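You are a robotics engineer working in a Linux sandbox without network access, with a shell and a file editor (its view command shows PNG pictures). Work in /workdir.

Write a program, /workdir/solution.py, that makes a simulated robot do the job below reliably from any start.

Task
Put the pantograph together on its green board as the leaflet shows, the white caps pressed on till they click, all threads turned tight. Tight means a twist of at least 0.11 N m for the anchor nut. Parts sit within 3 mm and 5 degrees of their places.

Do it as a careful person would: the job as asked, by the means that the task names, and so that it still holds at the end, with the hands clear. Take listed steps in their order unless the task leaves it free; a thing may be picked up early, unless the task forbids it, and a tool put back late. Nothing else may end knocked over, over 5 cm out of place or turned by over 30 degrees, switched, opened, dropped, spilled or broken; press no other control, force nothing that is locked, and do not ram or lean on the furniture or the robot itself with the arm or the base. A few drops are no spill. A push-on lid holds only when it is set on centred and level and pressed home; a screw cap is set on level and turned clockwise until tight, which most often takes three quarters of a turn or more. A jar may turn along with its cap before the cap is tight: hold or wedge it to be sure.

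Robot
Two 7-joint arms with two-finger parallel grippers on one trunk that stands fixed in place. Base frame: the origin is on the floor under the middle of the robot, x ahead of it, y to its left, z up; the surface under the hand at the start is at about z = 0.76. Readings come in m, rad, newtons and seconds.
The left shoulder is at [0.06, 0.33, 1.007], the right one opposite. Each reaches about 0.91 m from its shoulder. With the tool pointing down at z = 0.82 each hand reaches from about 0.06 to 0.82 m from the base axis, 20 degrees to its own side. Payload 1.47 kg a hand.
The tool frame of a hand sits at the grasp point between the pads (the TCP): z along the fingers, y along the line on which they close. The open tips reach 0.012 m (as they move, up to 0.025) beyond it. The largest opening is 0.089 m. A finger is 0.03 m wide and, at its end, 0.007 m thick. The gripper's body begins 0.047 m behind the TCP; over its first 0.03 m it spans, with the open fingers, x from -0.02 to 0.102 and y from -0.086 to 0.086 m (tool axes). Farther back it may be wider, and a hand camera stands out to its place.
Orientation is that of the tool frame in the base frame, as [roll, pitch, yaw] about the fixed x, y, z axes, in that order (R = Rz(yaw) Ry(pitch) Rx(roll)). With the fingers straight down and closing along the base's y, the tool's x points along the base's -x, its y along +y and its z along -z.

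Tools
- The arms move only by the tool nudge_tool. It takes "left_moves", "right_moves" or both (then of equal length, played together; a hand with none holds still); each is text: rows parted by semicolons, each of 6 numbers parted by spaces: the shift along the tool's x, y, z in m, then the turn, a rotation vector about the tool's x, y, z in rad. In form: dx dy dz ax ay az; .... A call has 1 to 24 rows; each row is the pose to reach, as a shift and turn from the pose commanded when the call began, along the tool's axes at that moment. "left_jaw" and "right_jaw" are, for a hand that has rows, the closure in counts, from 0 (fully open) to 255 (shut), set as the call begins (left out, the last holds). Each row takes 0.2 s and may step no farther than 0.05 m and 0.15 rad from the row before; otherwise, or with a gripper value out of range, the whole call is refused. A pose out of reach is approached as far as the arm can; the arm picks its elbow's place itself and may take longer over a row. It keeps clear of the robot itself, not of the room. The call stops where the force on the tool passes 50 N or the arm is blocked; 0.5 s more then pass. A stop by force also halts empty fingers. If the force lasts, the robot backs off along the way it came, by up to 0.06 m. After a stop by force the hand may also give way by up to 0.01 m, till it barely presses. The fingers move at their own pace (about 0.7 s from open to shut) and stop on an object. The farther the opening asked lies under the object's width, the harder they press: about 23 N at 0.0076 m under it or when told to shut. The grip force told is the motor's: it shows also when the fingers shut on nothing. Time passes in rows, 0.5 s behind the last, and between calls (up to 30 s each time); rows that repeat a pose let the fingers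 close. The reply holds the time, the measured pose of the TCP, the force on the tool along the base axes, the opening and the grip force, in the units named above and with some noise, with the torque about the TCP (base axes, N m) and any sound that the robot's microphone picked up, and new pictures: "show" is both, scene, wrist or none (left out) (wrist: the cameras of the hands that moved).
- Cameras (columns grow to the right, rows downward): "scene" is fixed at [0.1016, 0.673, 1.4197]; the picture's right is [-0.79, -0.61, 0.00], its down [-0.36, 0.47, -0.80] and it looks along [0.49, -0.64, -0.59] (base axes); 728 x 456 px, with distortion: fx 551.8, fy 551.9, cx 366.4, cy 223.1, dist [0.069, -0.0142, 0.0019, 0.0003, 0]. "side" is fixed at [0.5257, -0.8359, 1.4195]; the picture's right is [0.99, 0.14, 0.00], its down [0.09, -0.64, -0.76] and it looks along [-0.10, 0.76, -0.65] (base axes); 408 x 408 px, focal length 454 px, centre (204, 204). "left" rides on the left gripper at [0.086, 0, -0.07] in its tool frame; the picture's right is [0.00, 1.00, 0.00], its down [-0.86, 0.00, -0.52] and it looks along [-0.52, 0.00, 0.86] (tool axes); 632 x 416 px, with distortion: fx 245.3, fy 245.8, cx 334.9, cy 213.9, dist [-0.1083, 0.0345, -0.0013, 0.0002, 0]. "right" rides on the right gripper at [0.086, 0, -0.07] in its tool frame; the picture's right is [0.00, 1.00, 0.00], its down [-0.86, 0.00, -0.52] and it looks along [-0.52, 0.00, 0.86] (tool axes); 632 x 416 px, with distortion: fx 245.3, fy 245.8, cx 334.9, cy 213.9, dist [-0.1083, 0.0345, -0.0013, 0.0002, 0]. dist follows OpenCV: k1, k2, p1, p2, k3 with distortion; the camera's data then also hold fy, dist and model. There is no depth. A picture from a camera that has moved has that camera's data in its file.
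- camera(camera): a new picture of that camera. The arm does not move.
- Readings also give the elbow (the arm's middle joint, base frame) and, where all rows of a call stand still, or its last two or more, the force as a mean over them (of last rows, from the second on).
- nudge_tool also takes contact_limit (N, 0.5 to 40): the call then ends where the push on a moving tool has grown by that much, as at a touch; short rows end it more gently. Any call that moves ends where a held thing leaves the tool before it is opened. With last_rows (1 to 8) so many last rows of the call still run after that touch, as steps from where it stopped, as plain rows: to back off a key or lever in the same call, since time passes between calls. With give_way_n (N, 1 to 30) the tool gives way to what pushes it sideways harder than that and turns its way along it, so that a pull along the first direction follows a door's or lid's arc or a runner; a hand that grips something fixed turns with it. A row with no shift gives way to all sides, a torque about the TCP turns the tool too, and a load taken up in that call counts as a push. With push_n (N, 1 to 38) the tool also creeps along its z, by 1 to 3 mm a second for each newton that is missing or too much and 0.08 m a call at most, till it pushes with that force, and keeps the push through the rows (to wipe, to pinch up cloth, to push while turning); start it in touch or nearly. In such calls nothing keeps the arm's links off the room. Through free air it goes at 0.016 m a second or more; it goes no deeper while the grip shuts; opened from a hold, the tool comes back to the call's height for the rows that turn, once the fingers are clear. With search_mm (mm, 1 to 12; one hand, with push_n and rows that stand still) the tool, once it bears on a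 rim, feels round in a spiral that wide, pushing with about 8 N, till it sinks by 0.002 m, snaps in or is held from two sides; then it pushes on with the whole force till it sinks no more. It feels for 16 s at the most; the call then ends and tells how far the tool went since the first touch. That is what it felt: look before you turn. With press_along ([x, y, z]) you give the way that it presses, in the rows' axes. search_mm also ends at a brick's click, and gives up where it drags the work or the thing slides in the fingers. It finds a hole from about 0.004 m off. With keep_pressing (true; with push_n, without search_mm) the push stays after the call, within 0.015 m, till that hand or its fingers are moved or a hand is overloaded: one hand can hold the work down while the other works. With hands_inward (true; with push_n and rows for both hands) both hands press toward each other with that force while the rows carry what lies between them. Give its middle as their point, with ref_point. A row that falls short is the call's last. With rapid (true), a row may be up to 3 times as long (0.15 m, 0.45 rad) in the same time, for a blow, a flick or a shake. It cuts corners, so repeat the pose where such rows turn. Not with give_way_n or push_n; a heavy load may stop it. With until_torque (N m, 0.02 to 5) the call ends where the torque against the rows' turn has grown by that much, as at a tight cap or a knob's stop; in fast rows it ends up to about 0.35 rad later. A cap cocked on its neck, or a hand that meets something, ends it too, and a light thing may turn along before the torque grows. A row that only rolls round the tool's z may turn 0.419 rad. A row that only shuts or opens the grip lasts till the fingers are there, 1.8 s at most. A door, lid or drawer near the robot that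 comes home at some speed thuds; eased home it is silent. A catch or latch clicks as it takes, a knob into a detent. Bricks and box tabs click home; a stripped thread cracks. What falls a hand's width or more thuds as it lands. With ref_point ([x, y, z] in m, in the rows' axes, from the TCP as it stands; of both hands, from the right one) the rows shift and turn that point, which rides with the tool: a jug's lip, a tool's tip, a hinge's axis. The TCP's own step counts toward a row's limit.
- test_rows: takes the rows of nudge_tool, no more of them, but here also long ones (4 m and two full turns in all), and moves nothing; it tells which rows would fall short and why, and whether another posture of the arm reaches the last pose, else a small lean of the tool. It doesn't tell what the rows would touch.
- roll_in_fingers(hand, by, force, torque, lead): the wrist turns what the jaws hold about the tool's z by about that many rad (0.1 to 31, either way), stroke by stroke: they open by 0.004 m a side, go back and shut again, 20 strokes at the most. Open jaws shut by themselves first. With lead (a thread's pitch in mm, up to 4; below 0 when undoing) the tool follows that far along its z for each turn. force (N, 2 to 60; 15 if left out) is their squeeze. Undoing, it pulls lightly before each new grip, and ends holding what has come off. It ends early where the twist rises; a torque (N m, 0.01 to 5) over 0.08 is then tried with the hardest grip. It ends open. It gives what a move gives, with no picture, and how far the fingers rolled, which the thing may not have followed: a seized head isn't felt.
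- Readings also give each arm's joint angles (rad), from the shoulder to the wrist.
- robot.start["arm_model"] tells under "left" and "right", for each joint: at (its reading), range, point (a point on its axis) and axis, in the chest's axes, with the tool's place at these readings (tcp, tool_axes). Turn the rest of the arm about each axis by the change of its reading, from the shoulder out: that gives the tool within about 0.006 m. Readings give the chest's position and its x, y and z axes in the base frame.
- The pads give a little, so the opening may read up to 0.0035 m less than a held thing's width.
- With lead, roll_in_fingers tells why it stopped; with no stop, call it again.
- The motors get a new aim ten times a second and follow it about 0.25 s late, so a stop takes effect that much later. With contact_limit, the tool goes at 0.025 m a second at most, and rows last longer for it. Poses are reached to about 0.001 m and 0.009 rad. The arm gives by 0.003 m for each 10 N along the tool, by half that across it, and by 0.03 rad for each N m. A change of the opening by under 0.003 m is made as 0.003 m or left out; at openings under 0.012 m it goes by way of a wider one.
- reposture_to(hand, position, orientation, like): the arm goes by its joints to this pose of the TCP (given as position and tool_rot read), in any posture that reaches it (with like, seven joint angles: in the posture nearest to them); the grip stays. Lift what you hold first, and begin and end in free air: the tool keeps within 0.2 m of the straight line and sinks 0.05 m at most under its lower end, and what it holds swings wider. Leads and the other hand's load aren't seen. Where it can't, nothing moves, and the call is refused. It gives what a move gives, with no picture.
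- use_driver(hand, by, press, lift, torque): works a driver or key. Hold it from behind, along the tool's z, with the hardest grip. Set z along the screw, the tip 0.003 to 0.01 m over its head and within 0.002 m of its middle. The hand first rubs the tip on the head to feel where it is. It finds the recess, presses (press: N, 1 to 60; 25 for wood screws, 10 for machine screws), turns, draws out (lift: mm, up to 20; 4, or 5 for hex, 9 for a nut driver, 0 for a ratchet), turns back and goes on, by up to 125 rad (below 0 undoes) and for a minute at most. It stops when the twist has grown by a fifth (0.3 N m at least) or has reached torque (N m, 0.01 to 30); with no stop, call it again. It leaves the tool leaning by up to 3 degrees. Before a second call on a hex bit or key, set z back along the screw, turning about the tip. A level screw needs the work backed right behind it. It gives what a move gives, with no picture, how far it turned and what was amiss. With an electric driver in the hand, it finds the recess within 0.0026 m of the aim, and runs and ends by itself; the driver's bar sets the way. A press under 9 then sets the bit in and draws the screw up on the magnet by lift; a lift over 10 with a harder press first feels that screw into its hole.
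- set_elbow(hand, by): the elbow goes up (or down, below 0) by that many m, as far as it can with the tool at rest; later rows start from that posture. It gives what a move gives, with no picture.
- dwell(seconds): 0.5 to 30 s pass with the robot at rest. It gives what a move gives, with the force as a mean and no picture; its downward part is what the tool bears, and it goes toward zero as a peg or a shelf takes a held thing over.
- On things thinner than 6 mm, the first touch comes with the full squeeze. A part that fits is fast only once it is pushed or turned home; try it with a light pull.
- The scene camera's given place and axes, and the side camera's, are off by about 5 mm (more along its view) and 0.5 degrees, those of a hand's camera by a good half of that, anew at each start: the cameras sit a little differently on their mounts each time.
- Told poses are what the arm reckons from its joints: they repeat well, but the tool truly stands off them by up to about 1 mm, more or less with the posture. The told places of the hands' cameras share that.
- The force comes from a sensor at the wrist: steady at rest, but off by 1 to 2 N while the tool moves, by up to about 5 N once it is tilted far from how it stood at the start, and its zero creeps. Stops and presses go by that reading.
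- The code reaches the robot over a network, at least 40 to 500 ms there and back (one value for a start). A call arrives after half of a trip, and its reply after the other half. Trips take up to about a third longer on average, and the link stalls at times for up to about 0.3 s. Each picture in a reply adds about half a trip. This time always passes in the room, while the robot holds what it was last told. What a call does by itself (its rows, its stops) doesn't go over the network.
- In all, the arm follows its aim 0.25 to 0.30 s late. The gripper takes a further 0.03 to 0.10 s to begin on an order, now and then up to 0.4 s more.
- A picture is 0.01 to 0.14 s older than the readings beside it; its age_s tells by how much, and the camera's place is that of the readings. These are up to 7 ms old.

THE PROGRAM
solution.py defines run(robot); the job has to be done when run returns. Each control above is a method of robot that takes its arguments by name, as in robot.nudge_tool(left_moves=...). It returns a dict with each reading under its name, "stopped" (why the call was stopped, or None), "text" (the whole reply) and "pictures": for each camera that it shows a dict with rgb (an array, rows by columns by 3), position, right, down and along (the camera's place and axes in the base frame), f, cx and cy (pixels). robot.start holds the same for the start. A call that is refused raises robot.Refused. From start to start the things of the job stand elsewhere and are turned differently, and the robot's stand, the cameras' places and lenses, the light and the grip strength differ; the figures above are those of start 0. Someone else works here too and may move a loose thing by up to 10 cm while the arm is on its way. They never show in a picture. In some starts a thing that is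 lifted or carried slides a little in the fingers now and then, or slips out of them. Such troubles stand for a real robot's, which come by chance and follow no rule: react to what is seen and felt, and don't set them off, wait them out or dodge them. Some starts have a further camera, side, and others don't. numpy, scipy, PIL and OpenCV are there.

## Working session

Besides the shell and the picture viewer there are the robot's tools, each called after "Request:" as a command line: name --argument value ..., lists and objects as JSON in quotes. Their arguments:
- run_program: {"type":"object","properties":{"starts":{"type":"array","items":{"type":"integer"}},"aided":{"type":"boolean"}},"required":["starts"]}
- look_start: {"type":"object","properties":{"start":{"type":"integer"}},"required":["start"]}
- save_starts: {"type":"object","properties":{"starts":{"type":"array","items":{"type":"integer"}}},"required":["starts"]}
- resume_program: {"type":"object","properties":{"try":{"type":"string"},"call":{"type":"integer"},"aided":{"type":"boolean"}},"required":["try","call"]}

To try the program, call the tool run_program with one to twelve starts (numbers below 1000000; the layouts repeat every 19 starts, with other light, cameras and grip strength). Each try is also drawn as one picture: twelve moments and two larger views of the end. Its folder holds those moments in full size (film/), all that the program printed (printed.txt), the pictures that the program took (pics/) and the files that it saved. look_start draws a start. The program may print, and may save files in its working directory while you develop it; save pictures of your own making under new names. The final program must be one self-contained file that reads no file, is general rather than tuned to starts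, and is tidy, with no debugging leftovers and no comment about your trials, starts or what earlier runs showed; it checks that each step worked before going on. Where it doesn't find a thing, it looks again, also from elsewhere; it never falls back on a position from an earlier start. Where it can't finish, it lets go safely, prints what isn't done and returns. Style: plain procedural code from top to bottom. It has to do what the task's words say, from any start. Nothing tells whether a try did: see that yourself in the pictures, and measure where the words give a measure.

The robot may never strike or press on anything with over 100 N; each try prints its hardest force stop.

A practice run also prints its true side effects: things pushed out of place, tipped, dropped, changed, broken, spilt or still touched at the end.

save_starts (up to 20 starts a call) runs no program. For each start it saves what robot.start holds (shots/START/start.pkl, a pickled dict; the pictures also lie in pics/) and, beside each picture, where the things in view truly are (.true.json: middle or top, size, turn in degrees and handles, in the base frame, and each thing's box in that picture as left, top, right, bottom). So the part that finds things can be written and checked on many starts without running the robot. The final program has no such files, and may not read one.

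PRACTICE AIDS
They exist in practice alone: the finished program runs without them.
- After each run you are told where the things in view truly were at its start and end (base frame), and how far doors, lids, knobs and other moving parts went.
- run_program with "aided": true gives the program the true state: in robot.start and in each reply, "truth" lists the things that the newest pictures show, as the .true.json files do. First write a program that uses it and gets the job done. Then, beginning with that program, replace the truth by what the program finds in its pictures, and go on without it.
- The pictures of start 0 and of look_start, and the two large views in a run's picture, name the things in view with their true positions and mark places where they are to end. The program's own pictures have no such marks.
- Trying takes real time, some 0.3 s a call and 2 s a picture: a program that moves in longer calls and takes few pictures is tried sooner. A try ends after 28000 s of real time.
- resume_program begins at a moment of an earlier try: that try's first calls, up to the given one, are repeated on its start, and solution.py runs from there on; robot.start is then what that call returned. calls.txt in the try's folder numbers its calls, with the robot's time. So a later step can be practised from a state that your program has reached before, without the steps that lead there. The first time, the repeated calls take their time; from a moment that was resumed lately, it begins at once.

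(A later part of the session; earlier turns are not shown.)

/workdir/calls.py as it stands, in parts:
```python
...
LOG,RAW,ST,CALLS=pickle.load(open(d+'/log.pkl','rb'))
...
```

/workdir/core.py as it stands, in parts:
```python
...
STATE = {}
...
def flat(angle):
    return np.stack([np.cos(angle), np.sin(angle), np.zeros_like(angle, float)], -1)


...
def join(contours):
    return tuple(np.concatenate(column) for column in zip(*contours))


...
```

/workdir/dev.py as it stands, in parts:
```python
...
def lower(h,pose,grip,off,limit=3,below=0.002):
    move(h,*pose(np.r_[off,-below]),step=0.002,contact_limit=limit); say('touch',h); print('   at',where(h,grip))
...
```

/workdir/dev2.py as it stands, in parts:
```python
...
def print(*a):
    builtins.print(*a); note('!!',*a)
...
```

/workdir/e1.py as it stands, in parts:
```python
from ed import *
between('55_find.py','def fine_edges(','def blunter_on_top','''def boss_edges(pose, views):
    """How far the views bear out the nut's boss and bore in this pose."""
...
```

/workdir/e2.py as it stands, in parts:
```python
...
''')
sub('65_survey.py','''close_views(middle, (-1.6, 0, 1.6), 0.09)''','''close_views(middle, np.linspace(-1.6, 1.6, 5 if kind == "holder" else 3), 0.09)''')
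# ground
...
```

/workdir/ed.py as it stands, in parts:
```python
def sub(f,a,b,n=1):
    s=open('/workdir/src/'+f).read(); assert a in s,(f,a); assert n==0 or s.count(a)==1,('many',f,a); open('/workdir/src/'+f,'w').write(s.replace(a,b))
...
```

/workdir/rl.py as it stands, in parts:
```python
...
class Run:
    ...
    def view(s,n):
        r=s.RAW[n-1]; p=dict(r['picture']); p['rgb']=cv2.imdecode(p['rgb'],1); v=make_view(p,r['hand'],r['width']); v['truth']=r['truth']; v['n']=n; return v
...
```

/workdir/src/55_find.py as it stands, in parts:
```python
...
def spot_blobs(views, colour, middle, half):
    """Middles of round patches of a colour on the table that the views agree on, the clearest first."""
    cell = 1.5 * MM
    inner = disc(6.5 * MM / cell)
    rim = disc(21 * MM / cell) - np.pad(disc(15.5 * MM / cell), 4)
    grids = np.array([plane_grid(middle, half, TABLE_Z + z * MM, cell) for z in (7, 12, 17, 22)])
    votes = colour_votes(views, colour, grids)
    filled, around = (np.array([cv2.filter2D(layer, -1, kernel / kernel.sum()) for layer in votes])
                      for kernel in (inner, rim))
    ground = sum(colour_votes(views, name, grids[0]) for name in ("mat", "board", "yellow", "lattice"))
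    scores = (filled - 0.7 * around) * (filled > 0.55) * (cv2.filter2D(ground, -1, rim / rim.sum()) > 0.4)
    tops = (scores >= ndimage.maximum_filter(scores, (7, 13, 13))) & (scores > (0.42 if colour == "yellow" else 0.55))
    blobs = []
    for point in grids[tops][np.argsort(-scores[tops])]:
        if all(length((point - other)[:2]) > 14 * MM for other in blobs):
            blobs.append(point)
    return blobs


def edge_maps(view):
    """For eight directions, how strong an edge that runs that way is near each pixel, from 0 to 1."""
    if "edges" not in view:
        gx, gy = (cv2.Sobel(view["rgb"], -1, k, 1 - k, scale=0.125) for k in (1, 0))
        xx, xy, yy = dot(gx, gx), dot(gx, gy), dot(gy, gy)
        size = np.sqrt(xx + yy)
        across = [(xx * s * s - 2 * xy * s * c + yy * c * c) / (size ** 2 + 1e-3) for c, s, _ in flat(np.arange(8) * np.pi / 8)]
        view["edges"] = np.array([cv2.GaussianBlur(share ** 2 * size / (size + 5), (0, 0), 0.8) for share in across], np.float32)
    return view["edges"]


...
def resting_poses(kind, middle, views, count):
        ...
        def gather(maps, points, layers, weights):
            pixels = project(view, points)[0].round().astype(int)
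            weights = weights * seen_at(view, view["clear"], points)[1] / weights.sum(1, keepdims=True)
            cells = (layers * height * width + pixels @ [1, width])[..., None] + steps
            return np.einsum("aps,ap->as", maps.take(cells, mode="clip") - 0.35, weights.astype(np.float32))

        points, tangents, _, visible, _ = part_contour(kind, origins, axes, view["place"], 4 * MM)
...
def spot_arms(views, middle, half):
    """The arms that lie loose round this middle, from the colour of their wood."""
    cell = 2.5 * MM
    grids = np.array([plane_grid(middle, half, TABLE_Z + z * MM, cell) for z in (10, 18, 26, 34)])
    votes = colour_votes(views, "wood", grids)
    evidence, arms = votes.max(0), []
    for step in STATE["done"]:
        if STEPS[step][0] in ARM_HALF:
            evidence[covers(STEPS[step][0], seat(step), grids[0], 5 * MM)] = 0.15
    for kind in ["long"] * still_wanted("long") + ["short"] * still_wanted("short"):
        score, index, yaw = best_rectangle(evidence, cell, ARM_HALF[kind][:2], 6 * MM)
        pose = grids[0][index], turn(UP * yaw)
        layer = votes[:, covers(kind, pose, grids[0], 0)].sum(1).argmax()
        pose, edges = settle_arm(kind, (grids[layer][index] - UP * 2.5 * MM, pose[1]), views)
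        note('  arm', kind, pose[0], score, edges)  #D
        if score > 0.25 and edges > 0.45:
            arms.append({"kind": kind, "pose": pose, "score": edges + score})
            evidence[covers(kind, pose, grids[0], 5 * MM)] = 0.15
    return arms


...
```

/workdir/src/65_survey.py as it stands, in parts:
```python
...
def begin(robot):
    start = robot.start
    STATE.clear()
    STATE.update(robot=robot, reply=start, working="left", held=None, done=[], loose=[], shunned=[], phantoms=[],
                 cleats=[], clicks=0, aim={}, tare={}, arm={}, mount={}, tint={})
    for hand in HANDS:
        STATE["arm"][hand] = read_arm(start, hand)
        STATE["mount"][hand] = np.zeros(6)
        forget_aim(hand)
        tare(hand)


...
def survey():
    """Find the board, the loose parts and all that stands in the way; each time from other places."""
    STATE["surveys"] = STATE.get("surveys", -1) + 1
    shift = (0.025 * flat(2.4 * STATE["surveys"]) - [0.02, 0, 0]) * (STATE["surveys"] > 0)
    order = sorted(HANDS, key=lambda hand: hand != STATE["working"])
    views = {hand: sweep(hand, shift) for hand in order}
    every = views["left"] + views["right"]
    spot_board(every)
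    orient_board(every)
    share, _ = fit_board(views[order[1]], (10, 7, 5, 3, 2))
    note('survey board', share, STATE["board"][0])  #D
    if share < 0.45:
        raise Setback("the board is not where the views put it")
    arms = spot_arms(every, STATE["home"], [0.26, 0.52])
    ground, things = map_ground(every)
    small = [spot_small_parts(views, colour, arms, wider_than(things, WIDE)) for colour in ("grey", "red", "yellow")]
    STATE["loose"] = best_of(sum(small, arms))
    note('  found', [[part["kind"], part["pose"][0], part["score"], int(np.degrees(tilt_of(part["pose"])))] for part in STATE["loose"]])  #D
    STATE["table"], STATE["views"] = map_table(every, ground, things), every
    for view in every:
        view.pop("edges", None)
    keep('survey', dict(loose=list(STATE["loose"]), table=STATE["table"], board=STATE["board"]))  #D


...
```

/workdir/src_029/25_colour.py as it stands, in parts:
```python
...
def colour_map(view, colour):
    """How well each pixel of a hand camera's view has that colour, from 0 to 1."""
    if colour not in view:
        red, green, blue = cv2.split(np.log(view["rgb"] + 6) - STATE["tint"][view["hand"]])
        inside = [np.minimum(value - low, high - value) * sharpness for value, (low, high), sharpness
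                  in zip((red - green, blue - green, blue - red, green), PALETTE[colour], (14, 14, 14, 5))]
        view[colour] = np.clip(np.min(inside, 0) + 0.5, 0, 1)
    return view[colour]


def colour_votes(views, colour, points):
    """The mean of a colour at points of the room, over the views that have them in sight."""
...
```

```bash
cd /workdir; cp -r src src_031; python3 - <<'EOF'
from ed import *
sub('25_colour.py','''        view[colour] = np.clip(np.min(inside, 0) + 0.5, 0, 1)
    return view[colour]
''','''        view[colour] = cv2.convertScaleAbs(np.clip(np.min(inside, 0) + 0.5, 0, 1), alpha=255)
    return view[colour] / np.float32(255)
''')
sub('55_find.py','''        across = [(xx * s * s - 2 * xy * s * c + yy * c * c) / (size ** 2 + 1e-3) for c, s, _ in flat(np.arange(8) * np.pi / 8)]
        view["edges"] = np.array([cv2.GaussianBlur(share ** 2 * size / (size + 5), (0, 0), 0.8) for share in across], np.float32)
    return view["edges"]
''','''        across = ((xx * s * s - 2 * xy * s * c + yy * c * c) / (size ** 2 + 1e-3)
                  for c, s, _ in flat(np.arange(8) * np.pi / 8).tolist())
        maps = (cv2.GaussianBlur(share ** 2 * size / (size + 5), (0, 0), 0.8) for share in across)
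        view["edges"] = np.array([cv2.convertScaleAbs(image, alpha=255) for image in maps])
    return view["edges"] / np.float32(255)
''')
sub('55_find.py','''            cells = (layers * height * width + pixels @ [1, width])[..., None] + steps
            return np.einsum("aps,ap->as", maps.take(cells, mode="clip") - 0.35, weights.astype(np.float32))
''','''            starts = layers * height * width + pixels @ [1, width]
            return np.array([weight @ (maps.take(start[:, None] + steps, mode="clip") - 0.35)
                             for start, weight in zip(starts, weights.astype(np.float32))])
''')
sub('55_find.py','''    votes = colour_votes(views, colour, grids)
    filled''','''    votes = [colour_votes(views, colour, grid) for grid in grids]
    filled''')
sub('55_find.py','''    votes = colour_votes(views, "wood", grids)
''','''    votes = np.array([colour_votes(views, "wood", grid) for grid in grids])
''')
sub('65_survey.py','''    STATE["surveys"] = STATE.get("surveys", -1) + 1
''','''    STATE["surveys"], STATE["views"] = STATE["surveys"] + 1, []
''')
sub('65_survey.py','''cleats=[], clicks=0,''','''cleats=[], clicks=0, surveys=-1,''')
EOF
python3 build.py dev2.py tmp_stop.py; sed -i "s/STATE.pop('surveys',None)/STATE['surveys']=-1/; s/; core.plan_set_down('holder',p)//" mem.py; python3 mem.py 31 73
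```

```text
base 161
spot_board before 52 after 53 peak 62 t 0.7 rss 170
spot_arms before 52 after 56 peak 77 t 4.5 rss 177
map_ground before 56 after 68 peak 100 t 1.3 rss 199
spot_small_parts before 69 after 109 peak 123 t 7.3 rss 249
spot_small_parts before 109 after 113 peak 146 t 2.2 rss 251
spot_small_parts before 113 after 119 peak 146 t 9.3 rss 263
map_table before 119 after 120 peak 184 t 2.1 rss 261
[('short', np.float64(1.537), [0.6255, 0.3012, 0.7771]), ('long', np.float64(1.472), [0.6173, 0.4007, 0.7774]), ('short', np.float64(1.454), [0.6215, 0.3509, 0.7775]), ('long', np.float64(1.424), [0.6133, 0.4505, 0.7773]), ('nut', np.float64(1.186), [0.5146, -0.1954, 0.7752]), ('tracer', np.float64(1.175), [0.5035, -0.2381, 0.7734]), ('cap', np.float64(1.156), [0.5785, -0.1496, 0.7731]), ('cap', np.float64(1.119), [0.7525, -0.218, 0.7727]), ('cap', np.float64(1.104), [0.6675, -0.1897, 0.7729]), ('cap', np.float64(1.054), [0.7383, -0.3327, 0.7666]), ('holder', np.float64(1.039), [0.5426, -0.288, 0.7734]), ('ring', np.float64(1.033), [0.6707, -0.1488, 0.7714]), ('foot', np.float64(1.007), [0.7529, -0.1708, 0.7728]), ('foot', np.float64(0.976), [0.7276, -0.2569, 0.7731]), ('foot', np.float64(0.96), [0.5664, -0.3345, 0.7677])]
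identify before 98 after 106 peak 124 t 1.6 rss 261
0.866564211286706
plan_fitting before 106 after 108 peak 116 t 1.7 rss 262
maxrss 315
```

Request:
run_program --starts '[60,63,64,65,66,72,74]' --aided true

```text
start 60: the program ran to its end; ended at 1492 s after 367 calls; force stops 0; side effects: none; picture: runs/032_start60/film.png
truly, at the start (base frame, m): setting board middle [0.58, -0.08, 0.778], turned -90.0 degrees; pivot foot middle [0.597, -0.483, 0.776], turned 166.0 degrees; pivot foot middle [0.519, -0.484, 0.776], turned -126.0 degrees; pivot foot middle [0.429, -0.352, 0.779], turned -94.0 degrees; tracer foot middle [0.567, -0.328, 0.782], turned 115.0 degrees; long arm middle [0.57, 0.301, 0.776], turned 4.0 degrees; long arm middle [0.574, 0.251, 0.776], turned 4.0 degrees; short arm middle [0.578, 0.202, 0.776], turned 4.0 degrees; short arm middle [0.582, 0.152, 0.776], turned 4.0 degrees; lead holder middle [0.584, -0.376, 0.773], turned 63.0 degrees; ring weight middle [0.678, -0.437, 0.771], turned 112.0 degrees; pivot cap middle [0.652, -0.312, 0.772], turned 112.0 degrees; pivot cap middle [0.441, -0.438, 0.772], turned -138.0 degrees; pivot cap middle [0.459, -0.29, 0.772], turned 120.0 degrees; pivot cap middle [0.533, -0.403, 0.772], turned -13.0 degrees; anchor nut middle [0.529, -0.263, 0.769], turned -119.0 degrees
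truly, at the end (base frame, m): setting board middle [0.58, -0.08, 0.778], turned -90.0 degrees; pivot foot middle [0.583, -0.145, 0.783], turned -88.0 degrees; pivot foot middle [0.583, -0.014, 0.783], turned -65.0 degrees; tracer foot middle [0.503, -0.08, 0.783], turned 138.0 degrees; long arm middle [0.584, -0.144, 0.788], turned -141.0 degrees; long arm middle [0.583, -0.014, 0.783], turned -39.0 degrees; short arm middle [0.543, -0.047, 0.788], turned 40.0 degrees; short arm middle [0.543, -0.113, 0.783], turned -39.0 degrees; lead holder middle [0.504, -0.21, 0.798], turned -11.0 degrees; ring weight middle [0.505, -0.21, 0.813], turned 129.0 degrees; pivot cap middle [0.663, -0.079, 0.798], turned 173.0 degrees; pivot cap middle [0.583, -0.145, 0.798], turned -111.0 degrees; pivot cap middle [0.583, -0.014, 0.798], turned 140.0 degrees; pivot cap middle [0.503, -0.08, 0.798], turned 37.0 degrees; anchor nut middle [0.503, 0.05, 0.792], turned -7.0 degrees; parts board middle [0.575, -0.37, 0.773], turned -90.0 degrees
The right arm keeps its posture: it found no way there; nothing moved
The pantograph is put together.
cpu 128 wall 798 sim 1492.2 pictures 203 calls 366

start 63: the program ran to its end; ended at 1373 s after 365 calls; force stops 0; side effects: none; picture: runs/032_start63/film.png
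truly, at the start (base frame, m): setting board middle [0.534, 0.022, 0.778], turned -94.0 degrees; pivot foot middle [0.566, -0.225, 0.782], turned -91.0 degrees; pivot foot middle [0.445, -0.207, 0.782], turned 34.0 degrees; pivot foot middle [0.622, -0.366, 0.782], turned -74.0 degrees; tracer foot middle [0.466, -0.323, 0.782], turned -130.0 degrees; long arm middle [0.511, 0.405, 0.776], turned 0.0 degrees; long arm middle [0.51, 0.355, 0.776], turned 0.0 degrees; short arm middle [0.51, 0.305, 0.776], turned 0.0 degrees; short arm middle [0.51, 0.255, 0.776], turned 0.0 degrees; lead holder middle [0.584, -0.342, 0.773], turned -24.0 degrees; ring weight middle [0.396, -0.315, 0.771], turned 80.0 degrees; pivot cap middle [0.526, -0.252, 0.772], turned 113.0 degrees; pivot cap middle [0.392, -0.237, 0.772], turned 55.0 degrees; pivot cap middle [0.671, -0.253, 0.766], turned 169.0 degrees; pivot cap middle [0.565, -0.175, 0.772], turned 28.0 degrees; anchor nut middle [0.494, -0.207, 0.772], turned -172.0 degrees
truly, at the end (base frame, m): setting board middle [0.532, 0.023, 0.778], turned -94.0 degrees; pivot foot middle [0.531, -0.042, 0.783], turned -71.0 degrees; pivot foot middle [0.616, 0.018, 0.783], turned 176.0 degrees; pivot foot middle [0.54, 0.088, 0.783], turned -32.0 degrees; tracer foot middle [0.456, 0.028, 0.783], turned -84.0 degrees; long arm middle [0.532, -0.042, 0.788], turned 35.0 degrees; long arm middle [0.54, 0.088, 0.783], turned -42.0 degrees; short arm middle [0.498, 0.058, 0.788], turned 35.0 degrees; short arm middle [0.494, -0.007, 0.783], turned -43.0 degrees; lead holder middle [0.448, -0.101, 0.798], turned 40.0 degrees; ring weight middle [0.448, -0.101, 0.813], turned 112.0 degrees; pivot cap middle [0.456, 0.028, 0.798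], turned 147.0 degrees; pivot cap middle [0.616, 0.018, 0.798], turned 97.0 degrees; pivot cap middle [0.531, -0.042, 0.798], turned -169.0 degrees; pivot cap middle [0.54, 0.088, 0.798], turned 9.0 degrees; anchor nut middle [0.464, 0.158, 0.792], turned -141.0 degrees
nut: a part slipped out of the right hand
The pantograph is put together.
cpu 107 wall 753 sim 1372.8 pictures 216 calls 365

start 64: the program ran to its end; ended at 1333 s after 355 calls; force stops 0; side effects: none; picture: runs/032_start64/film.png
truly, at the start (base frame, m): setting board middle [0.575, -0.07, 0.778], turned -92.0 degrees; pivot foot middle [0.442, -0.366, 0.782], turned 56.0 degrees; pivot foot middle [0.53, -0.439, 0.782], turned -178.0 degrees; pivot foot middle [0.489, -0.41, 0.782], turned -178.0 degrees; tracer foot middle [0.639, -0.483, 0.778], turned -79.0 degrees; long arm middle [0.575, 0.285, 0.776], turned 0.0 degrees; long arm middle [0.575, 0.235, 0.776], turned 0.0 degrees; short arm middle [0.575, 0.185, 0.776], turned 0.0 degrees; short arm middle [0.575, 0.135, 0.776], turned 0.0 degrees; lead holder middle [0.59, -0.306, 0.773], turned 27.0 degrees; ring weight middle [0.54, -0.35, 0.771], turned 107.0 degrees; pivot cap middle [0.55, -0.306, 0.772], turned -108.0 degrees; pivot cap middle [0.722, -0.345, 0.766], turned -56.0 degrees; pivot cap middle [0.689, -0.478, 0.769], turned 67.0 degrees; pivot cap middle [0.629, -0.279, 0.772], turned 32.0 degrees; anchor nut middle [0.663, -0.373, 0.772], turned 59.0 degrees
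truly, at the end (base frame, m): setting board middle [0.575, -0.07, 0.778], turned -92.0 degrees; pivot foot middle [0.58, -0.006, 0.783], turned 86.0 degrees; pivot foot middle [0.576, -0.135, 0.783], turned -155.0 degrees; pivot foot middle [0.658, -0.073, 0.783], turned -179.0 degrees; tracer foot middle [0.499, -0.067, 0.783], turned -25.0 degrees; long arm middle [0.575, -0.136, 0.788], turned -143.0 degrees; long arm middle [0.581, -0.006, 0.783], turned -41.0 degrees; short arm middle [0.538, -0.101, 0.783], turned -41.0 degrees; short arm middle [0.54, -0.036, 0.788], turned 37.0 degrees; lead holder middle [0.493, -0.197, 0.798], turned 176.0 degrees; ring weight middle [0.494, -0.197, 0.813], turned 128.0 degrees; pivot cap middle [0.576, -0.135, 0.798], turned -150.0 degrees; pivot cap middle [0.658, -0.073, 0.798], turned -2.0 degrees; pivot cap middle [0.499, -0.067, 0.799], turned -175.0 degrees; pivot cap middle [0.58, -0.006, 0.798], turned 53.0 degrees; anchor nut middle [0.503, 0.063, 0.792], turned 105.0 degrees
The pantograph is put together.
cpu 91 wall 725 sim 1332.8 pictures 202 calls 355

start 65: the program ran to its end; ended at 1405 s after 342 calls; force stops 0; side effects: none; picture: runs/032_start65/film.png
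truly, at the start (base frame, m): setting board middle [0.529, -0.083, 0.778], turned -89.0 degrees; pivot foot middle [0.625, -0.328, 0.782], turned -15.0 degrees; pivot foot middle [0.404, -0.366, 0.782], turned 94.0 degrees; pivot foot middle [0.672, -0.286, 0.778], turned 113.0 degrees; tracer foot middle [0.566, -0.46, 0.782], turned -136.0 degrees; long arm middle [0.519, 0.286, 0.776], turned -1.0 degrees; long arm middle [0.519, 0.236, 0.776], turned -1.0 degrees; short arm middle [0.518, 0.186, 0.776], turned -1.0 degrees; short arm middle [0.517, 0.136, 0.776], turned -1.0 degrees; lead holder middle [0.475, -0.393, 0.773], turned 151.0 degrees; ring weight middle [0.619, -0.423, 0.771], turned -34.0 degrees; pivot cap middle [0.404, -0.404, 0.772], turned -128.0 degrees; pivot cap middle [0.48, -0.427, 0.772], turned -74.0 degrees; pivot cap middle [0.411, -0.312, 0.772], turned -10.0 degrees; pivot cap middle [0.645, -0.364, 0.772], turned 95.0 degrees; anchor nut middle [0.383, -0.258, 0.766], turned -68.0 degrees
truly, at the end (base frame, m): setting board middle [0.529, -0.084, 0.778], turned -89.0 degrees; pivot foot middle [0.612, -0.082, 0.783], turned 23.0 degrees; pivot foot middle [0.534, -0.149, 0.783], turned 160.0 degrees; pivot foot middle [0.531, -0.019, 0.783], turned 90.0 degrees; tracer foot middle [0.452, -0.086, 0.783], turned -89.0 degrees; long arm middle [0.534, -0.149, 0.788], turned 40.0 degrees; long arm middle [0.531, -0.019, 0.783], turned -38.0 degrees; short arm middle [0.491, -0.052, 0.788], turned 40.0 degrees; short arm middle [0.493, -0.118, 0.783], turned -38.0 degrees; lead holder middle [0.455, -0.215, 0.798], turned 162.0 degrees; ring weight middle [0.455, -0.215, 0.813], turned -7.0 degrees; pivot cap middle [0.452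, -0.086, 0.798], turned -81.0 degrees; pivot cap middle [0.612, -0.082, 0.798], turned 38.0 degrees; pivot cap middle [0.531, -0.019, 0.798], turned 16.0 degrees; pivot cap middle [0.534, -0.149, 0.798], turned 116.0 degrees; anchor nut middle [0.449, 0.044, 0.792], turned 23.0 degrees
The pantograph is put together.
cpu 127 wall 771 sim 1404.8 pictures 198 calls 342

start 66: the program ran to its end; ended at 1505 s after 383 calls; force stops 0; side effects: none; picture: runs/032_start66/film.png
truly, at the start (base frame, m): setting board middle [0.48, 0.067, 0.778], turned -88.0 degrees; pivot foot middle [0.33, -0.246, 0.779], turned 146.0 degrees; pivot foot middle [0.579, -0.123, 0.782], turned -177.0 degrees; pivot foot middle [0.387, -0.138, 0.782], turned 54.0 degrees; tracer foot middle [0.437, -0.137, 0.782], turned -72.0 degrees; long arm middle [0.468, 0.434, 0.776], turned 4.0 degrees; long arm middle [0.472, 0.384, 0.776], turned 4.0 degrees; short arm middle [0.475, 0.335, 0.776], turned 4.0 degrees; short arm middle [0.479, 0.285, 0.776], turned 4.0 degrees; lead holder middle [0.482, -0.271, 0.773], turned -84.0 degrees; ring weight middle [0.33, -0.19, 0.769], turned 53.0 degrees; pivot cap middle [0.505, -0.331, 0.769], turned -5.0 degrees; pivot cap middle [0.417, -0.26, 0.772], turned 25.0 degrees; pivot cap middle [0.343, -0.138, 0.772], turned -18.0 degrees; pivot cap middle [0.377, -0.292, 0.772], turned -151.0 degrees; anchor nut middle [0.438, -0.184, 0.772], turned 42.0 degrees
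truly, at the end (base frame, m): setting board middle [0.48, 0.068, 0.778], turned -88.0 degrees; pivot foot middle [0.481, 0.133, 0.783], turned 178.0 degrees; pivot foot middle [0.485, 0.002, 0.783], turned -142.0 degrees; pivot foot middle [0.562, 0.07, 0.783], turned -169.0 degrees; tracer foot middle [0.403, 0.065, 0.783], turned -67.0 degrees; long arm middle [0.484, 0.002, 0.788], turned 41.0 degrees; long arm middle [0.481, 0.133, 0.783], turned -37.0 degrees; short arm middle [0.442, 0.1, 0.788], turned 41.0 degrees; short arm middle [0.444, 0.034, 0.783], turned -38.0 degrees; lead holder middle [0.407, -0.065, 0.798], turned 103.0 degrees; ring weight middle [0.407, -0.065, 0.813], turned 49.0 degrees; pivot cap middle [0.403, 0.065, 0.798], turned 48.0 degrees; pivot cap middle [0.562, 0.07, 0.798], turned 127.0 degrees; pivot cap middle [0.485, 0.002, 0.798], turned -12.0 degrees; pivot cap middle [0.481, 0.133, 0.798], turned -112.0 degrees; anchor nut middle [0.399, 0.195, 0.792], turned 83.0 degrees
The pantograph is put together.
cpu 151 wall 832 sim 1505.2 pictures 210 calls 383

start 72: the program ran to its end; ended at 1579 s after 390 calls; force stops 0; side effects: none; picture: runs/032_start72/film.png
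truly, at the start (base frame, m): setting board middle [0.514, 0.076, 0.778], turned -87.0 degrees; pivot foot middle [0.596, -0.304, 0.782], turned -70.0 degrees; pivot foot middle [0.673, -0.149, 0.778], turned 13.0 degrees; pivot foot middle [0.552, -0.252, 0.782], turned -30.0 degrees; tracer foot middle [0.402, -0.255, 0.782], turned -57.0 degrees; long arm middle [0.514, 0.449, 0.776], turned -3.0 degrees; long arm middle [0.512, 0.399, 0.776], turned -3.0 degrees; short arm middle [0.51, 0.349, 0.776], turned -3.0 degrees; short arm middle [0.507, 0.299, 0.776], turned -3.0 degrees; lead holder middle [0.5, -0.294, 0.773], turned 145.0 degrees; ring weight middle [0.401, -0.315, 0.771], turned -159.0 degrees; pivot cap middle [0.575, -0.176, 0.772], turned 26.0 degrees; pivot cap middle [0.413, -0.111, 0.769], turned -80.0 degrees; pivot cap middle [0.415, -0.2, 0.772], turned -58.0 degrees; pivot cap middle [0.659, -0.204, 0.772], turned -141.0 degrees; anchor nut middle [0.468, -0.185, 0.772], turned -147.0 degrees
truly, at the end (base frame, m): setting board middle [0.514, 0.077, 0.778], turned -87.0 degrees; pivot foot middle [0.52, 0.013, 0.783], turned -47.0 degrees; pivot foot middle [0.514, 0.142, 0.783], turned 32.0 degrees; pivot foot middle [0.597, 0.082, 0.783], turned -14.0 degrees; tracer foot middle [0.437, 0.073, 0.783], turned -22.0 degrees; long arm middle [0.521, 0.013, 0.788], turned 42.0 degrees; long arm middle [0.514, 0.143, 0.783], turned -36.0 degrees; short arm middle [0.476, 0.108, 0.788], turned 42.0 degrees; short arm middle [0.479, 0.043, 0.783], turned -36.0 degrees; lead holder middle [0.444, -0.056, 0.798], turned 34.0 degrees; ring weight middle [0.444, -0.056, 0.813], turned -127.0 degrees; pivot cap middle [0.597, 0.082,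 0.798], turned 44.0 degrees; pivot cap middle [0.437, 0.073, 0.798], turned -9.0 degrees; pivot cap middle [0.514, 0.142, 0.798], turned -60.0 degrees; pivot cap middle [0.52, 0.013, 0.798], turned -118.0 degrees; anchor nut middle [0.43, 0.203, 0.792], turned -55.0 degrees
foot left: a part slipped out of the right hand
The pantograph is put together.
cpu 120 wall 803 sim 1579.3 pictures 220 calls 390

start 74: the program ran to its end; ended at 1287 s after 342 calls; force stops 0; side effects: none; picture: runs/032_start74/film.png
truly, at the start (base frame, m): setting board middle [0.516, -0.024, 0.778], turned -88.0 degrees; pivot foot middle [0.672, -0.238, 0.776], turned -109.0 degrees; pivot foot middle [0.412, -0.349, 0.782], turned 175.0 degrees; pivot foot middle [0.65, -0.287, 0.782], turned 130.0 degrees; tracer foot middle [0.463, -0.262, 0.782], turned 45.0 degrees; long arm middle [0.518, 0.345, 0.776], turned -5.0 degrees; long arm middle [0.514, 0.295, 0.776], turned -5.0 degrees; short arm middle [0.51, 0.246, 0.776], turned -5.0 degrees; short arm middle [0.506, 0.196, 0.776], turned -5.0 degrees; lead holder middle [0.457, -0.198, 0.767], turned -66.0 degrees; ring weight middle [0.516, -0.297, 0.771], turned -173.0 degrees; pivot cap middle [0.411, -0.239, 0.772], turned -173.0 degrees; pivot cap middle [0.377, -0.284, 0.766], turned -176.0 degrees; pivot cap middle [0.587, -0.346, 0.772], turned 18.0 degrees; pivot cap middle [0.614, -0.235, 0.772], turned -28.0 degrees; anchor nut middle [0.527, -0.237, 0.772], turned -5.0 degrees
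truly, at the end (base frame, m): setting board middle [0.515, -0.024, 0.778], turned -88.0 degrees; pivot foot middle [0.521, -0.089, 0.783], turned -84.0 degrees; pivot foot middle [0.516, 0.042, 0.783], turned -138.0 degrees; pivot foot middle [0.598, -0.02, 0.783], turned 89.0 degrees; tracer foot middle [0.438, -0.027, 0.783], turned 74.0 degrees; long arm middle [0.521, -0.088, 0.788], turned 42.0 degrees; long arm middle [0.516, 0.041, 0.783], turned -37.0 degrees; short arm middle [0.48, -0.058, 0.783], turned -37.0 degrees; short arm middle [0.477, 0.007, 0.788], turned 42.0 degrees; lead holder middle [0.444, -0.157, 0.798], turned -18.0 degrees; ring weight middle [0.445, -0.157, 0.813], turned -151.0 degrees; pivot cap middle [0.438, -0.027, 0.798], turned -151.0 degrees; pivot cap middle [0.516, 0.042, 0.798], turned -146.0 degrees; pivot cap middle [0.598, -0.02, 0.798], turned 48.0 degrees; pivot cap middle [0.521, -0.089, 0.798], turned -9.0 degrees; anchor nut middle [0.433, 0.103, 0.792], turned 22.0 degrees
The pantograph is put together.
cpu 126 wall 751 sim 1287.2 pictures 196 calls 342
```

```bash
cd /workdir; python3 st.py 32; ls v | head -50; cat leaf.py | head -30
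```

```text
60 SD fle:1 fto:1 fri:1 ftr:1 a1:1 a2:2 a3:2 a4:1 p24+ cle:1 p24+ cto:1 p24+ cri:1 p24+ ctr:1 SD r r r R R nut:1 SD !it found no way there; nothi! hol:1 rin:1
63 fle:1 fto:1 fri:1 ftr:1 a1:1 a2:1 a3:1 a4:1 p24- cle:1(0.3 0.2 1.6 e0.76 c0.83) p29+ cle:1 p24+ cto:1 p24+ cri:2 p24- ctr:1(0.4 0.1 1.8 e0.77 c0.76) p29+ ctr:1 !a part slipped out of the ri! nut:0(-0.3 0.3 -1.4 e0.23 c0.05) r r r R R nut:2 hol:1 rin:1
64 fle:1 fto:1 fri:3 SD ftr:1 a1:1 a2:1 a3:1 a4:1 p24- cle:1(0.2 -0.2 1.8 e0.79 c0.88) p29+ cle:1 p24+ cto:1 p24+ cri:1 SD p24- ctr:1(0.5 -0.2 1.4 e0.79 c0.83) p29- ctr:1(0.6 -0.1 1.3 e0.79 c0.79) r r r R R nut:1 hol:1 rin:1
65 SD fle:1 fto:1 fri:1 ftr:1 a1:1 a2:1 a3:3 a4:1 p24+ cle:1 p24+ cto:1 p24+ cri:1 p24+ ctr:1 r r r R R nut:1 SD hol:1 rin:1
66 SD fle:1 fto:1 fri:1(-0.5 0.0 -0.4 e0.65 c0.57) ftr:1 a1:1 a2:1 a3:1 a4:2 p24+ cle:1 p24+ cto:1 p24+ cri:1 SD p24- ctr:1(0.6 -0.3 1.6 e0.76 c0.77) p29+ ctr:1 r r r R R nut:1 SD hol:1 SD rin:1
72 SD !a part slipped out of the ri! fle:0(0.3 0.4 -7.4 e0.34 c0.00) fle:1 fto:1 fri:1 ftr:2 a1:1 a2:1 a3:1 a4:1 p24+ cle:2 p24+ cto:1 p24+ cri:1 SD p24+ ctr:1 r r r R R nut:1 hol:1 rin:1
74 fle:1 fto:1 fri:1 ftr:1 a1:2 a2:1 a3:1 a4:1 p24+ cle:5 p24+ cto:1 p24+ cri:1 p24+ ctr:1 r r r R R nut:1 SD hol:1 rin:1
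a.png
b.png
c.png
leaf.png
leaf0.png
leaf1.png
leaf10.png
leaf11.png
leaf2.png
leaf3.png
leaf4.png
leaf5.png
leaf6.png
leaf7.png
leaf8.png
leaf9.png
from geo import *
import glob,sys
b0=np.array([0.74,0.292,0.765]); b1=np.array([0.72,-0.107,0.765]); up=np.array([0.096,0.0,0.285])
e1=(b1-b0)/np.linalg.norm(b1-b0); e2=up-e1*(up@e1); e2/=np.linalg.norm(e2)
def rect(p,u0,u1,v0,v1,res):
    U,V=np.meshgrid(np.arange(u0,u1,res),np.arange(v1,v0,-res))
    X=b0+U[...,None]*e1+V[...,None]*e2
    uv=proj(p,X.reshape(-1,3)).reshape(*U.shape,2).astype(np.float32)
    return cv2.remap(p['rgb'],uv[...,0],uv[...,1],cv2.INTER_CUBIC)
fs=sorted(glob.glob('runs/002_start0/pics/*left.png'))[1:]
p=loadpic(fs[0]); cv2.imwrite('v/leaf.png',rect(p,-0.02,0.42,-0.02,0.32,0.0003)[:,:,::-1])
for i,f in enumerate(fs[1:13]):
    p=loadpic(f)
    im=cv2.resize(p['rgb'][::-1,::-1][90:],None,fx=2.5,fy=2.5,interpolation=cv2.INTER_CUBIC)
    im=np.clip(im*1.5,0,255).astype(np.uint8)
    cv2.imwrite(f'v/leaf{i}.png',im[:,:,::-1])
```

```bash
cd /workdir; cat calls.py; grep -n "cap tracer" -A14 runs/032_start64/notes.txt | tail -40 | cut -c1-200; cat > cp.py <<'EOF'
from rl import *
import sys,re
for run in sys.argv[1:]:
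  for d in sorted(glob.glob('runs/%03d_*'%int(run))):
    if not os.path.exists(d+'/log.pkl'): continue
    R=Run(int(run),int(d.split('start')[1]))
    for l in R.lines:
        if l.startswith('   pressed'):
            c=int(l.split(' c')[-1]); 
            out=[]
            for k in range(c-2,c):
                n,a,r,aim=R.CALLS[k]
                if a.get('contact_limit',0)>20:
                    h='left' if 'left_moves' in a else 'right'
                    t=r['text']; m=[x for x in t.split('\n') if 'heard' in x or 'stop' in x.lower()]
                    out.append((h[0],a['contact_limit'],np.round(r[h+'_wrist_force'],1).tolist(),round(r['time_s']-R.CALLS[k-1][2]['time_s'],1),round(r[h+'_grip_width']*1000,1),round(r[h+'_gripper_force'],1),[x[-70:] for x in m]))
            print(d[-2:],l.split('#')[0][11:],out)
EOF
python3 cp.py 32 | cut -c1-260
```

```text
import pickle,sys,glob,numpy as np
np.set_printoptions(precision=2,suppress=True,linewidth=220)
d=sorted(glob.glob('/workdir/runs/%03d_*'%int(sys.argv[1])))
d=[x for x in d if len(sys.argv)<5 or x.endswith('start'+sys.argv[4])][0]
LOG,RAW,ST,CALLS=pickle.load(open(d+'/log.pkl','rb'))
a,b=int(sys.argv[2]),int(sys.argv[3])
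for i,(n,k,r,aim) in enumerate(CALLS,1):
    if a<=i<=b:
        h=k.get('hand') or ('left' if 'left_moves' in k else 'right')
        rows=len(k.get(h+'_moves','').split(';'))
        o={x:y for x,y in k.items() if 'moves' not in x and x not in('hand','like','position','orientation')}
        print(i,n[:5],h[0],rows,'t%.0f'%r['time_s'],np.round(np.array(r[h+'_position'])*1000,1),np.array(r[h+'_joint angles']),'el',np.array(r[h+'_elbow']),'F',np.round(r[h+'_wrist_force'],1),'w%.1f'%(r[h+'_grip_width']*1000),o or '',r['stopped'] or '')
169:SET DOWN cap tracer right 1.35 [0.0 0.0 25.0] 20.00 [0.676 -0.436 0.772] 0.00 0.00 #155 c262
170-hover cap [0.1 -0.0 -0.0] 0.80 #156 c263
171-gripped cap [-0.2 -0.0 0.5] 0.83 17.90 27.5 #157 c265
172-  ends cap [0.28 -0.28] #160 c275
173-inspect cap 1.22 [0.676 -0.437 0.773] 0.71 [0.13 0.13 0.13] #160 c275
174-   level -0.75 #160 c275
175:PLAN cap tracer right 0.28 [0.0 0.0 19.5] 0.00 30.00 0.00 914.60 #160 c275
176-hover cap [-0.4 0.1 -0.0] 0.78 #161 c276
177-gripped cap [0.6 -0.0 0.4] 0.37 17.60 27.4 #162 c278
178-   board 0.81 0.05 [-0.3 0.1 -0.2] [-4.7 -1.9 5.7] #163 c281
179-   in hand [-1.4 0.0 -1.4] [-0.2 22.4 0.2] 0.85 #163 c281
180-   board 0.76 0.03 [0.0 -0.1 0.2] [-0.2 -2.4 0.1] #164 c282
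181-   in hand [-0.0 0.0 -0.0] [-0.0 3.9 0.0] 0.78 #164 c282
182-   touch [0.2 0.4 0.4] [-0.1 -0.3 0.8] #164 c283
183-   pressed 24 [0.6 0.6 0.1] 0 #164 c284
184-   board 0.81 0.03 [-0.1 0.7 -0.1] [-0.3 4.0 -2.9] #167 c289
185:check cap tracer [[0.5 -0.2 1.4] [0.5 -0.2 1.4]] 1.39 0.79 0.83 #167 c289
186-   pressed 29 [1.0 0.9 -0.2] 0 #167 c292
187-   board 0.79 0.04 [0.1 0.2 -0.1] [-0.8 1.3 -0.4] #170 c296
188:check cap tracer [[0.6 -0.1 1.3] [0.6 -0.1 1.3]] 1.43 0.79 0.79 #170 c296
189-  ends nut [0.72 -44.98] #173 c299
190-inspect nut 1.02 [0.663 -0.373 0.775] 1.74 [0.13 0.13 0.13] #173 c299
191-   level -0.48 #173 c299
192-PLAN nut right 0.10 [0.0 0.0 19.4] 0.00 45.00 0.00 994.40 #173 c299
193-hover nut [-0.4 -0.3 -0.1] 0.72 #174 c300
194-gripped nut [0.1 0.0 -0.0] 0.61 21.10 27.9 #175 c302
195-   board 0.87 0.08 [0.6 -0.6 -0.4] [-0.1 -1.8 3.0] #176 c305
196-   in hand [0.1 0.0 0.1] [-0.4 43.5 0.4] 0.66 #176 c305
197-   board 0.86 0.06 [-0.0 0.1 0.2] [1.0 -0.4 -0.4] #177 c306
198-   in hand [0.1 -0.0 0.1] [-0.3 33.1 0.3] 0.58 #177 c306
199-   touch [0.1 0.1 4.4] [-0.5 -0.1 0.6] #177 c307
200-   eased 2.44 [-1.8 -0.1 5.7] #177 c308
201-   rolled None [fingers rolled: 12.008 strokes: 6] [503.4 62.9 815.8] 2.39 #177 c309
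202-   rolled None [fingers rolled: 12.008 strokes: 5] [503.2 62.5 813.4] 1.87 #177 c310
60 24 [1.9 1.1 -2.0] 1  [('r', 24, [-1.3, -0.7, 1.8], 4.2, 17.6, 26.1, ['heard: snap', "ommanded pose now lies on the row's line, as far along as the tool got"])]
60 24 [1.4 1.0 -1.4] 1  [('r', 24, [-0.5, 0.6, 1.8], 4.1, 17.6, 26.1, ['heard: snap', "ommanded pose now lies on the row's line, as far along as the tool got"])]
60 24 [1.2 -0.1 -2.4] 1  [('r', 24, [-0.5, 0.2, 1.1], 3.7, 17.6, 25.9, ['heard: snap', "ommanded pose now lies on the row's line, as far along as the tool got"])]
60 24 [0.8 0.9 -2.4] 1  [('r', 24, [-0.4, -0.2, 1.6], 3.7, 18.0, 26.3, ['heard: snap', "ommanded pose now lies on the row's line, as far along as the tool got"])]
63 24 [1.9 2.1 -0.6] 0  [('r', 24, [-0.5, -1.6, 2.2], 3.7, 17.6, 27.5, ["ommanded pose now lies on the row's line, as far along as the tool got"])]
63 29 [0.6 1.0 -1.4] 1  [('r', 29, [0.0, -0.6, 2.6], 4.2, 0.0, 22.3, ['heard: snap', "ommanded pose now lies on the row's line, as far along as the tool got"])]
63 24 [-0.1 0.4 -1.7] 1  [('r', 24, [-0.2, -1.4, 3.3], 3.8, 17.6, 27.5, ['heard: snap', "ommanded pose now lies on the row's line, as far along as the tool got"])]
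63 24 [1.5 1.9 -7.4] 1  [('r', 24, [-1.9, -1.3, 2.1], 4.6, 17.6, 27.7, ['heard: snap', "ommanded pose now lies on the row's line, as far along as the tool got"])]
63 24 [0.9 1.3 -1.2] 0  [('r', 24, [-0.3, -0.4, 2.2], 3.4, 17.6, 27.6, ["ommanded pose now lies on the row's line, as far along as the tool got"])]
63 29 [1.0 1.0 -1.7] 1  [('r', 29, [0.5, -0.8, 3.1], 3.4, 0.0, 21.9, ['heard: snap', "ommanded pose now lies on the row's line, as far along as the tool got"])]
64 24 [0.2 -0.3 0.1] 0  [('r', 24, [-1.7, 0.1, 2.7], 3.4, 17.6, 27.6, ["ommanded pose now lies on the row's line, as far along as the tool got"])]
64 29 [0.7 0.7 -1.0] 1  [('r', 29, [-0.3, 0.0, 2.5], 4.2, 0.0, 22.0, ['heard: snap', "ommanded pose now lies on the row's line, as far along as the tool got"])]
64 24 [1.3 0.5 -0.9] 1  [('r', 24, [-0.3, -0.4, 2.6], 3.8, 17.6, 27.8, ['heard: snap', "ommanded pose now lies on the row's line, as far along as the tool got"])]
64 24 [1.0 -0.1 -1.6] 1  [('r', 24, [-0.8, -0.2, 2.7], 3.4, 17.6, 27.8, ['heard: snap', "ommanded pose now lies on the row's line, as far along as the tool got"])]
64 24 [0.6 0.6 0.1] 0  [('r', 24, [-1.1, -0.8, 2.7], 3.0, 17.6, 28.2, ["ommanded pose now lies on the row's line, as far along as the tool got"])]
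64 29 [1.0 0.9 -0.2] 0  [('r', 29, [0.3, -0.7, 2.0], 3.5, 0.0, 22.3, ["ommanded pose now lies on the row's line, as far along as the tool got"])]
65 24 [1.2 0.6 -1.2] 1  [('r', 24, [-0.4, -0.4, 2.4], 3.6, 17.5, 28.1, ['heard: snap', "ommanded pose now lies on the row's line, as far along as the tool got"])]
65 24 [1.4 1.3 -1.3] 1  [('r', 24, [-1.9, -0.7, 3.0], 3.8, 17.5, 28.1, ['heard: snap', "ommanded pose now lies on the row's line, as far along as the tool got"])]
65 24 [1.0 0.3 -1.5] 1  [('r', 24, [-1.8, -0.5, 3.1], 3.5, 17.5, 28.2, ['heard: snap', "ommanded pose now lies on the row's line, as far along as the tool got"])]
65 24 [0.8 0.2 -1.9] 1  [('r', 24, [-0.4, 0.1, 3.0], 3.3, 17.5, 28.2, ['heard: snap', "ommanded pose now lies on the row's line, as far along as the tool got"])]
66 24 [2.5 3.1 -6.1] 1  [('r', 24, [-0.4, -0.2, 1.4], 4.7, 17.5, 27.7, ['heard: snap', "ommanded pose now lies on the row's line, as far along as the tool got"])]
66 24 [0.6 0.7 -1.1] 1  [('r', 24, [0.3, 0.7, 0.9], 3.8, 17.5, 28.1, ['heard: snap', "ommanded pose now lies on the row's line, as far along as the tool got"])]
66 24 [1.2 0.0 -3.0] 1  [('r', 24, [0.1, 0.9, 1.0], 3.5, 17.5, 27.7, ['heard: snap', "ommanded pose now lies on the row's line, as far along as the tool got"])]
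66 24 [1.2 1.4 -3.0] 0  [('r', 24, [-0.5, -0.1, 1.8], 3.8, 18.0, 28.5, ["ommanded pose now lies on the row's line, as far along as the tool got"])]
66 29 [0.5 0.9 -1.2] 1  [('r', 29, [0.1, 0.5, 1.8], 3.5, 0.0, 21.8, ['heard: snap', "ommanded pose now lies on the row's line, as far along as the tool got"])]
72 24 [0.4 0.0 -1.1] 1  [('l', 24, [-0.3, 0.4, 2.1], 3.5, 17.6, 28.4, ['heard: snap', "ommanded pose now lies on the row's line, as far along as the tool got"])]
72 24 [1.5 0.6 -1.3] 1  [('r', 24, [-0.3, 0.4, 1.8], 4.3, 17.6, 28.2, ['heard: snap', "ommanded pose now lies on the row's line, as far along as the tool got"])]
72 24 [1.7 1.1 -2.3] 1  [('r', 24, [-1.1, -0.7, 2.9], 3.6, 17.6, 27.9, ['heard: snap', "ommanded pose now lies on the row's line, as far along as the tool got"])]
72 24 [0.9 -0.5 -1.0] 1  [('l', 24, [-1.0, 1.1, 3.0], 3.4, 17.6, 27.6, ['heard: snap', "ommanded pose now lies on the row's line, as far along as the tool got"])]
74 24 [0.5 0.5 -1.3] 1  [('r', 24, [-1.5, 0.5, 1.3], 3.3, 17.5, 28.6, ['heard: snap', "ommanded pose now lies on the row's line, as far along as the tool got"])]
74 24 [1.3 0.5 -2.1] 1  [('r', 24, [-0.9, 0.6, 1.4], 3.8, 17.5, 28.5, ['heard: snap', "ommanded pose now lies on the row's line, as far along as the tool got"])]
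74 24 [0.7 0.5 -2.0] 1  [('r', 24, [-1.1, 0.8, 1.3], 3.2, 17.9, 27.0, ['heard: snap', "ommanded pose now lies on the row's line, as far along as the tool got"])]
74 24 [0.6 1.0 -2.4] 1  [('r', 24, [-1.6, 0.4, 3.0], 3.3, 17.5, 27.5, ['heard: snap', "ommanded pose now lies on the row's line, as far along as the tool got"])]
```

```bash
cd /workdir; python3 - <<'EOF'
from rl import *
R=Run(32,64)
for c in (283,284,291,292,293):
    n,a,r,aim=R.CALLS[c-1]
    print(c,{k:(v if 'moves' not in k else v[:50]+'...'+v[-50:]) for k,v in a.items()})
    print('\n'.join(l for l in r['text'].split('\n') if not l.startswith(('left','chest'))))
EOF
for r in 27 28 29 30 31; do python3 st.py $r | grep -o "^[0-9]*\|p2[0-9][+-] c[a-z]*" | tr '\n' ' ' | sed 's/ \([0-9][0-9]*\) /\n\1 /g'; echo; done
```

```text
283 {'contact_limit': 3, 'right_moves': '-0.00034 0.00008 0.00192 0.00000 -0.00000 -0.00000... 0.00001 0.00006 0.01591 0.00000 -0.00000 -0.00000'}
time_s: 939.0
right_position: [0.4994, -0.067, 0.8167]
right_tool_rot: [3.138, 0.021, 0.524]
right_wrist_force: [0.3, 0.0, 0.5]
right_ft_torque: [-0.02, 0.1, -0.01]
right_grip_width: 0.0176
right_gripper_force: 27.0
right_joint angles: [0.353, 0.363, 0.197, 2.037, -0.105, 0.773, 0.091]
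right_elbow: [0.199, -0.2679, 1.263]
right joints allow a turn about the tool's z of: [3.142, -3.665]
stopped in row 9 (right hand): the force on the tool changed by as much as was asked; the commanded pose now lies on the row's line, as far along as the tool got
284 {'contact_limit': 24, 'right_moves': '0.00003 -0.00000 0.00125 0.00000 0.00000 0.00000; ...; 0.00052 -0.00009 0.02499 0.00000 0.00000 0.00000'}
time_s: 942.0
right_position: [0.5, -0.0664, 0.8168]
right_tool_rot: [3.138, 0.021, 0.524]
right_wrist_force: [-1.1, -0.8, 2.7]
right_ft_torque: [-0.02, 0.09, -0.01]
right_grip_width: 0.0176
right_gripper_force: 28.2
right_joint angles: [0.353, 0.365, 0.199, 2.033, -0.106, 0.773, 0.093]
right_elbow: [0.2001, -0.2679, 1.2621]
right joints allow a turn about the tool's z of: [3.142, -3.665]
stopped in row 12 (right hand): the force on the tool changed by as much as was asked; the commanded pose now lies on the row's line, as far along as the tool got
291 {'contact_limit': 3, 'right_moves': '0.00003 -0.00003 0.00193 0.00010 -0.00033 0.00007;... 0.00003 -0.00003 0.02793 0.00010 -0.00033 0.00007'}
time_s: 964.0
right_position: [0.4989, -0.0672, 0.8306]
right_tool_rot: [3.141, -0.002, 0.524]
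right_wrist_force: [0.3, 0.2, 1.1]
right_ft_torque: [-0.05, 0.07, 0.0]
right_grip_width: 0.0
right_gripper_force: 21.9
right_joint angles: [0.358, 0.323, 0.19, 2.054, -0.086, 0.771, 0.077]
right_elbow: [0.1891, -0.271, 1.269]
right joints allow a turn about the tool's z of: [3.142, -3.665]
heard: snap
stopped in row 15 (right hand): the force on the tool changed by as much as was asked; the commanded pose now lies on the row's line, as far along as the tool got
292 {'contact_limit': 29, 'right_moves': '-0.00000 -0.00000 0.00125 0.00000 0.00000 0.00000;... -0.00005 -0.00001 0.02500 0.00000 0.00000 0.00000'}
time_s: 967.5
right_position: [0.4999, -0.0663, 0.8304]
right_tool_rot: [3.141, -0.002, 0.524]
right_wrist_force: [0.3, -0.7, 2.0]
right_ft_torque: [0.0, 0.14, 0.0]
right_grip_width: 0.0
right_gripper_force: 22.3
right_joint angles: [0.358, 0.326, 0.192, 2.049, -0.087, 0.773, 0.079]
right_elbow: [0.1901, -0.2711, 1.2683]
right joints allow a turn about the tool's z of: [3.142, -3.665]
stopped in row 15 (right hand): the force on the tool changed by as much as was asked; the commanded pose now lies on the row's line, as far along as the tool got
293 {'right_moves': '0.00001 0.00000 -0.00750 0.00000 0.00000 0.00000; ...; 0.00006 0.00002 -0.03000 0.00000 0.00000 0.00000'}
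time_s: 968.9
right_position: [0.4993, -0.0673, 0.8599]
right_tool_rot: [3.141, -0.002, 0.524]
right_wrist_force: [0.3, -0.4, 0.4]
right_ft_torque: [0.06, 0.05, -0.01]
right_grip_width: 0.0
right_gripper_force: 20.0
right_joint angles: [0.351, 0.271, 0.199, 2.03, -0.07, 0.845, 0.065]
right_elbow: [0.1771, -0.276, 1.2759]
right joints allow a turn about the tool's z of: [3.142, -3.665]


0 p20- cle p26- cle p20- cto
12 2
4 p20+ cle
5 p20+ cle
9 p20+ cle p20+ cto p20+ cri p20+ ctr 
57 p24- cle p29+ cle p24+ cto p24+ cri p24+ ctr
62 p24+ cle p24+ cto p24+ cri p24+ ctr
67 p24+ cle p24+ cto p24+ cri p24+ ctr
69 p24+ cle p24+ cto p24+ cri p24+ ctr
71 p24+ cle p24+ cto p24+ cri p24+ ctr
75 p24+ cle p24+ cto p24+ cri p24+ ctr 
58 p24+ cle p24+ cto p24+ cri p24+ ctr
59 p24+ cle p24+ cto p24+ cri p24+ ctr
61 p24+ cle p24+ cto p24+ cri p24+ ctr
68 p24+ cle p24+ cto p24+ cri p24+ ctr
70 p24+ cle p24+ cto p24+ cri p24+ ctr
73 p24- cle p29+ cle p24+ cto p24- cri p29+ cri p24+ ctr
74 p24+ cle p24+ cto p24+ cri 
```

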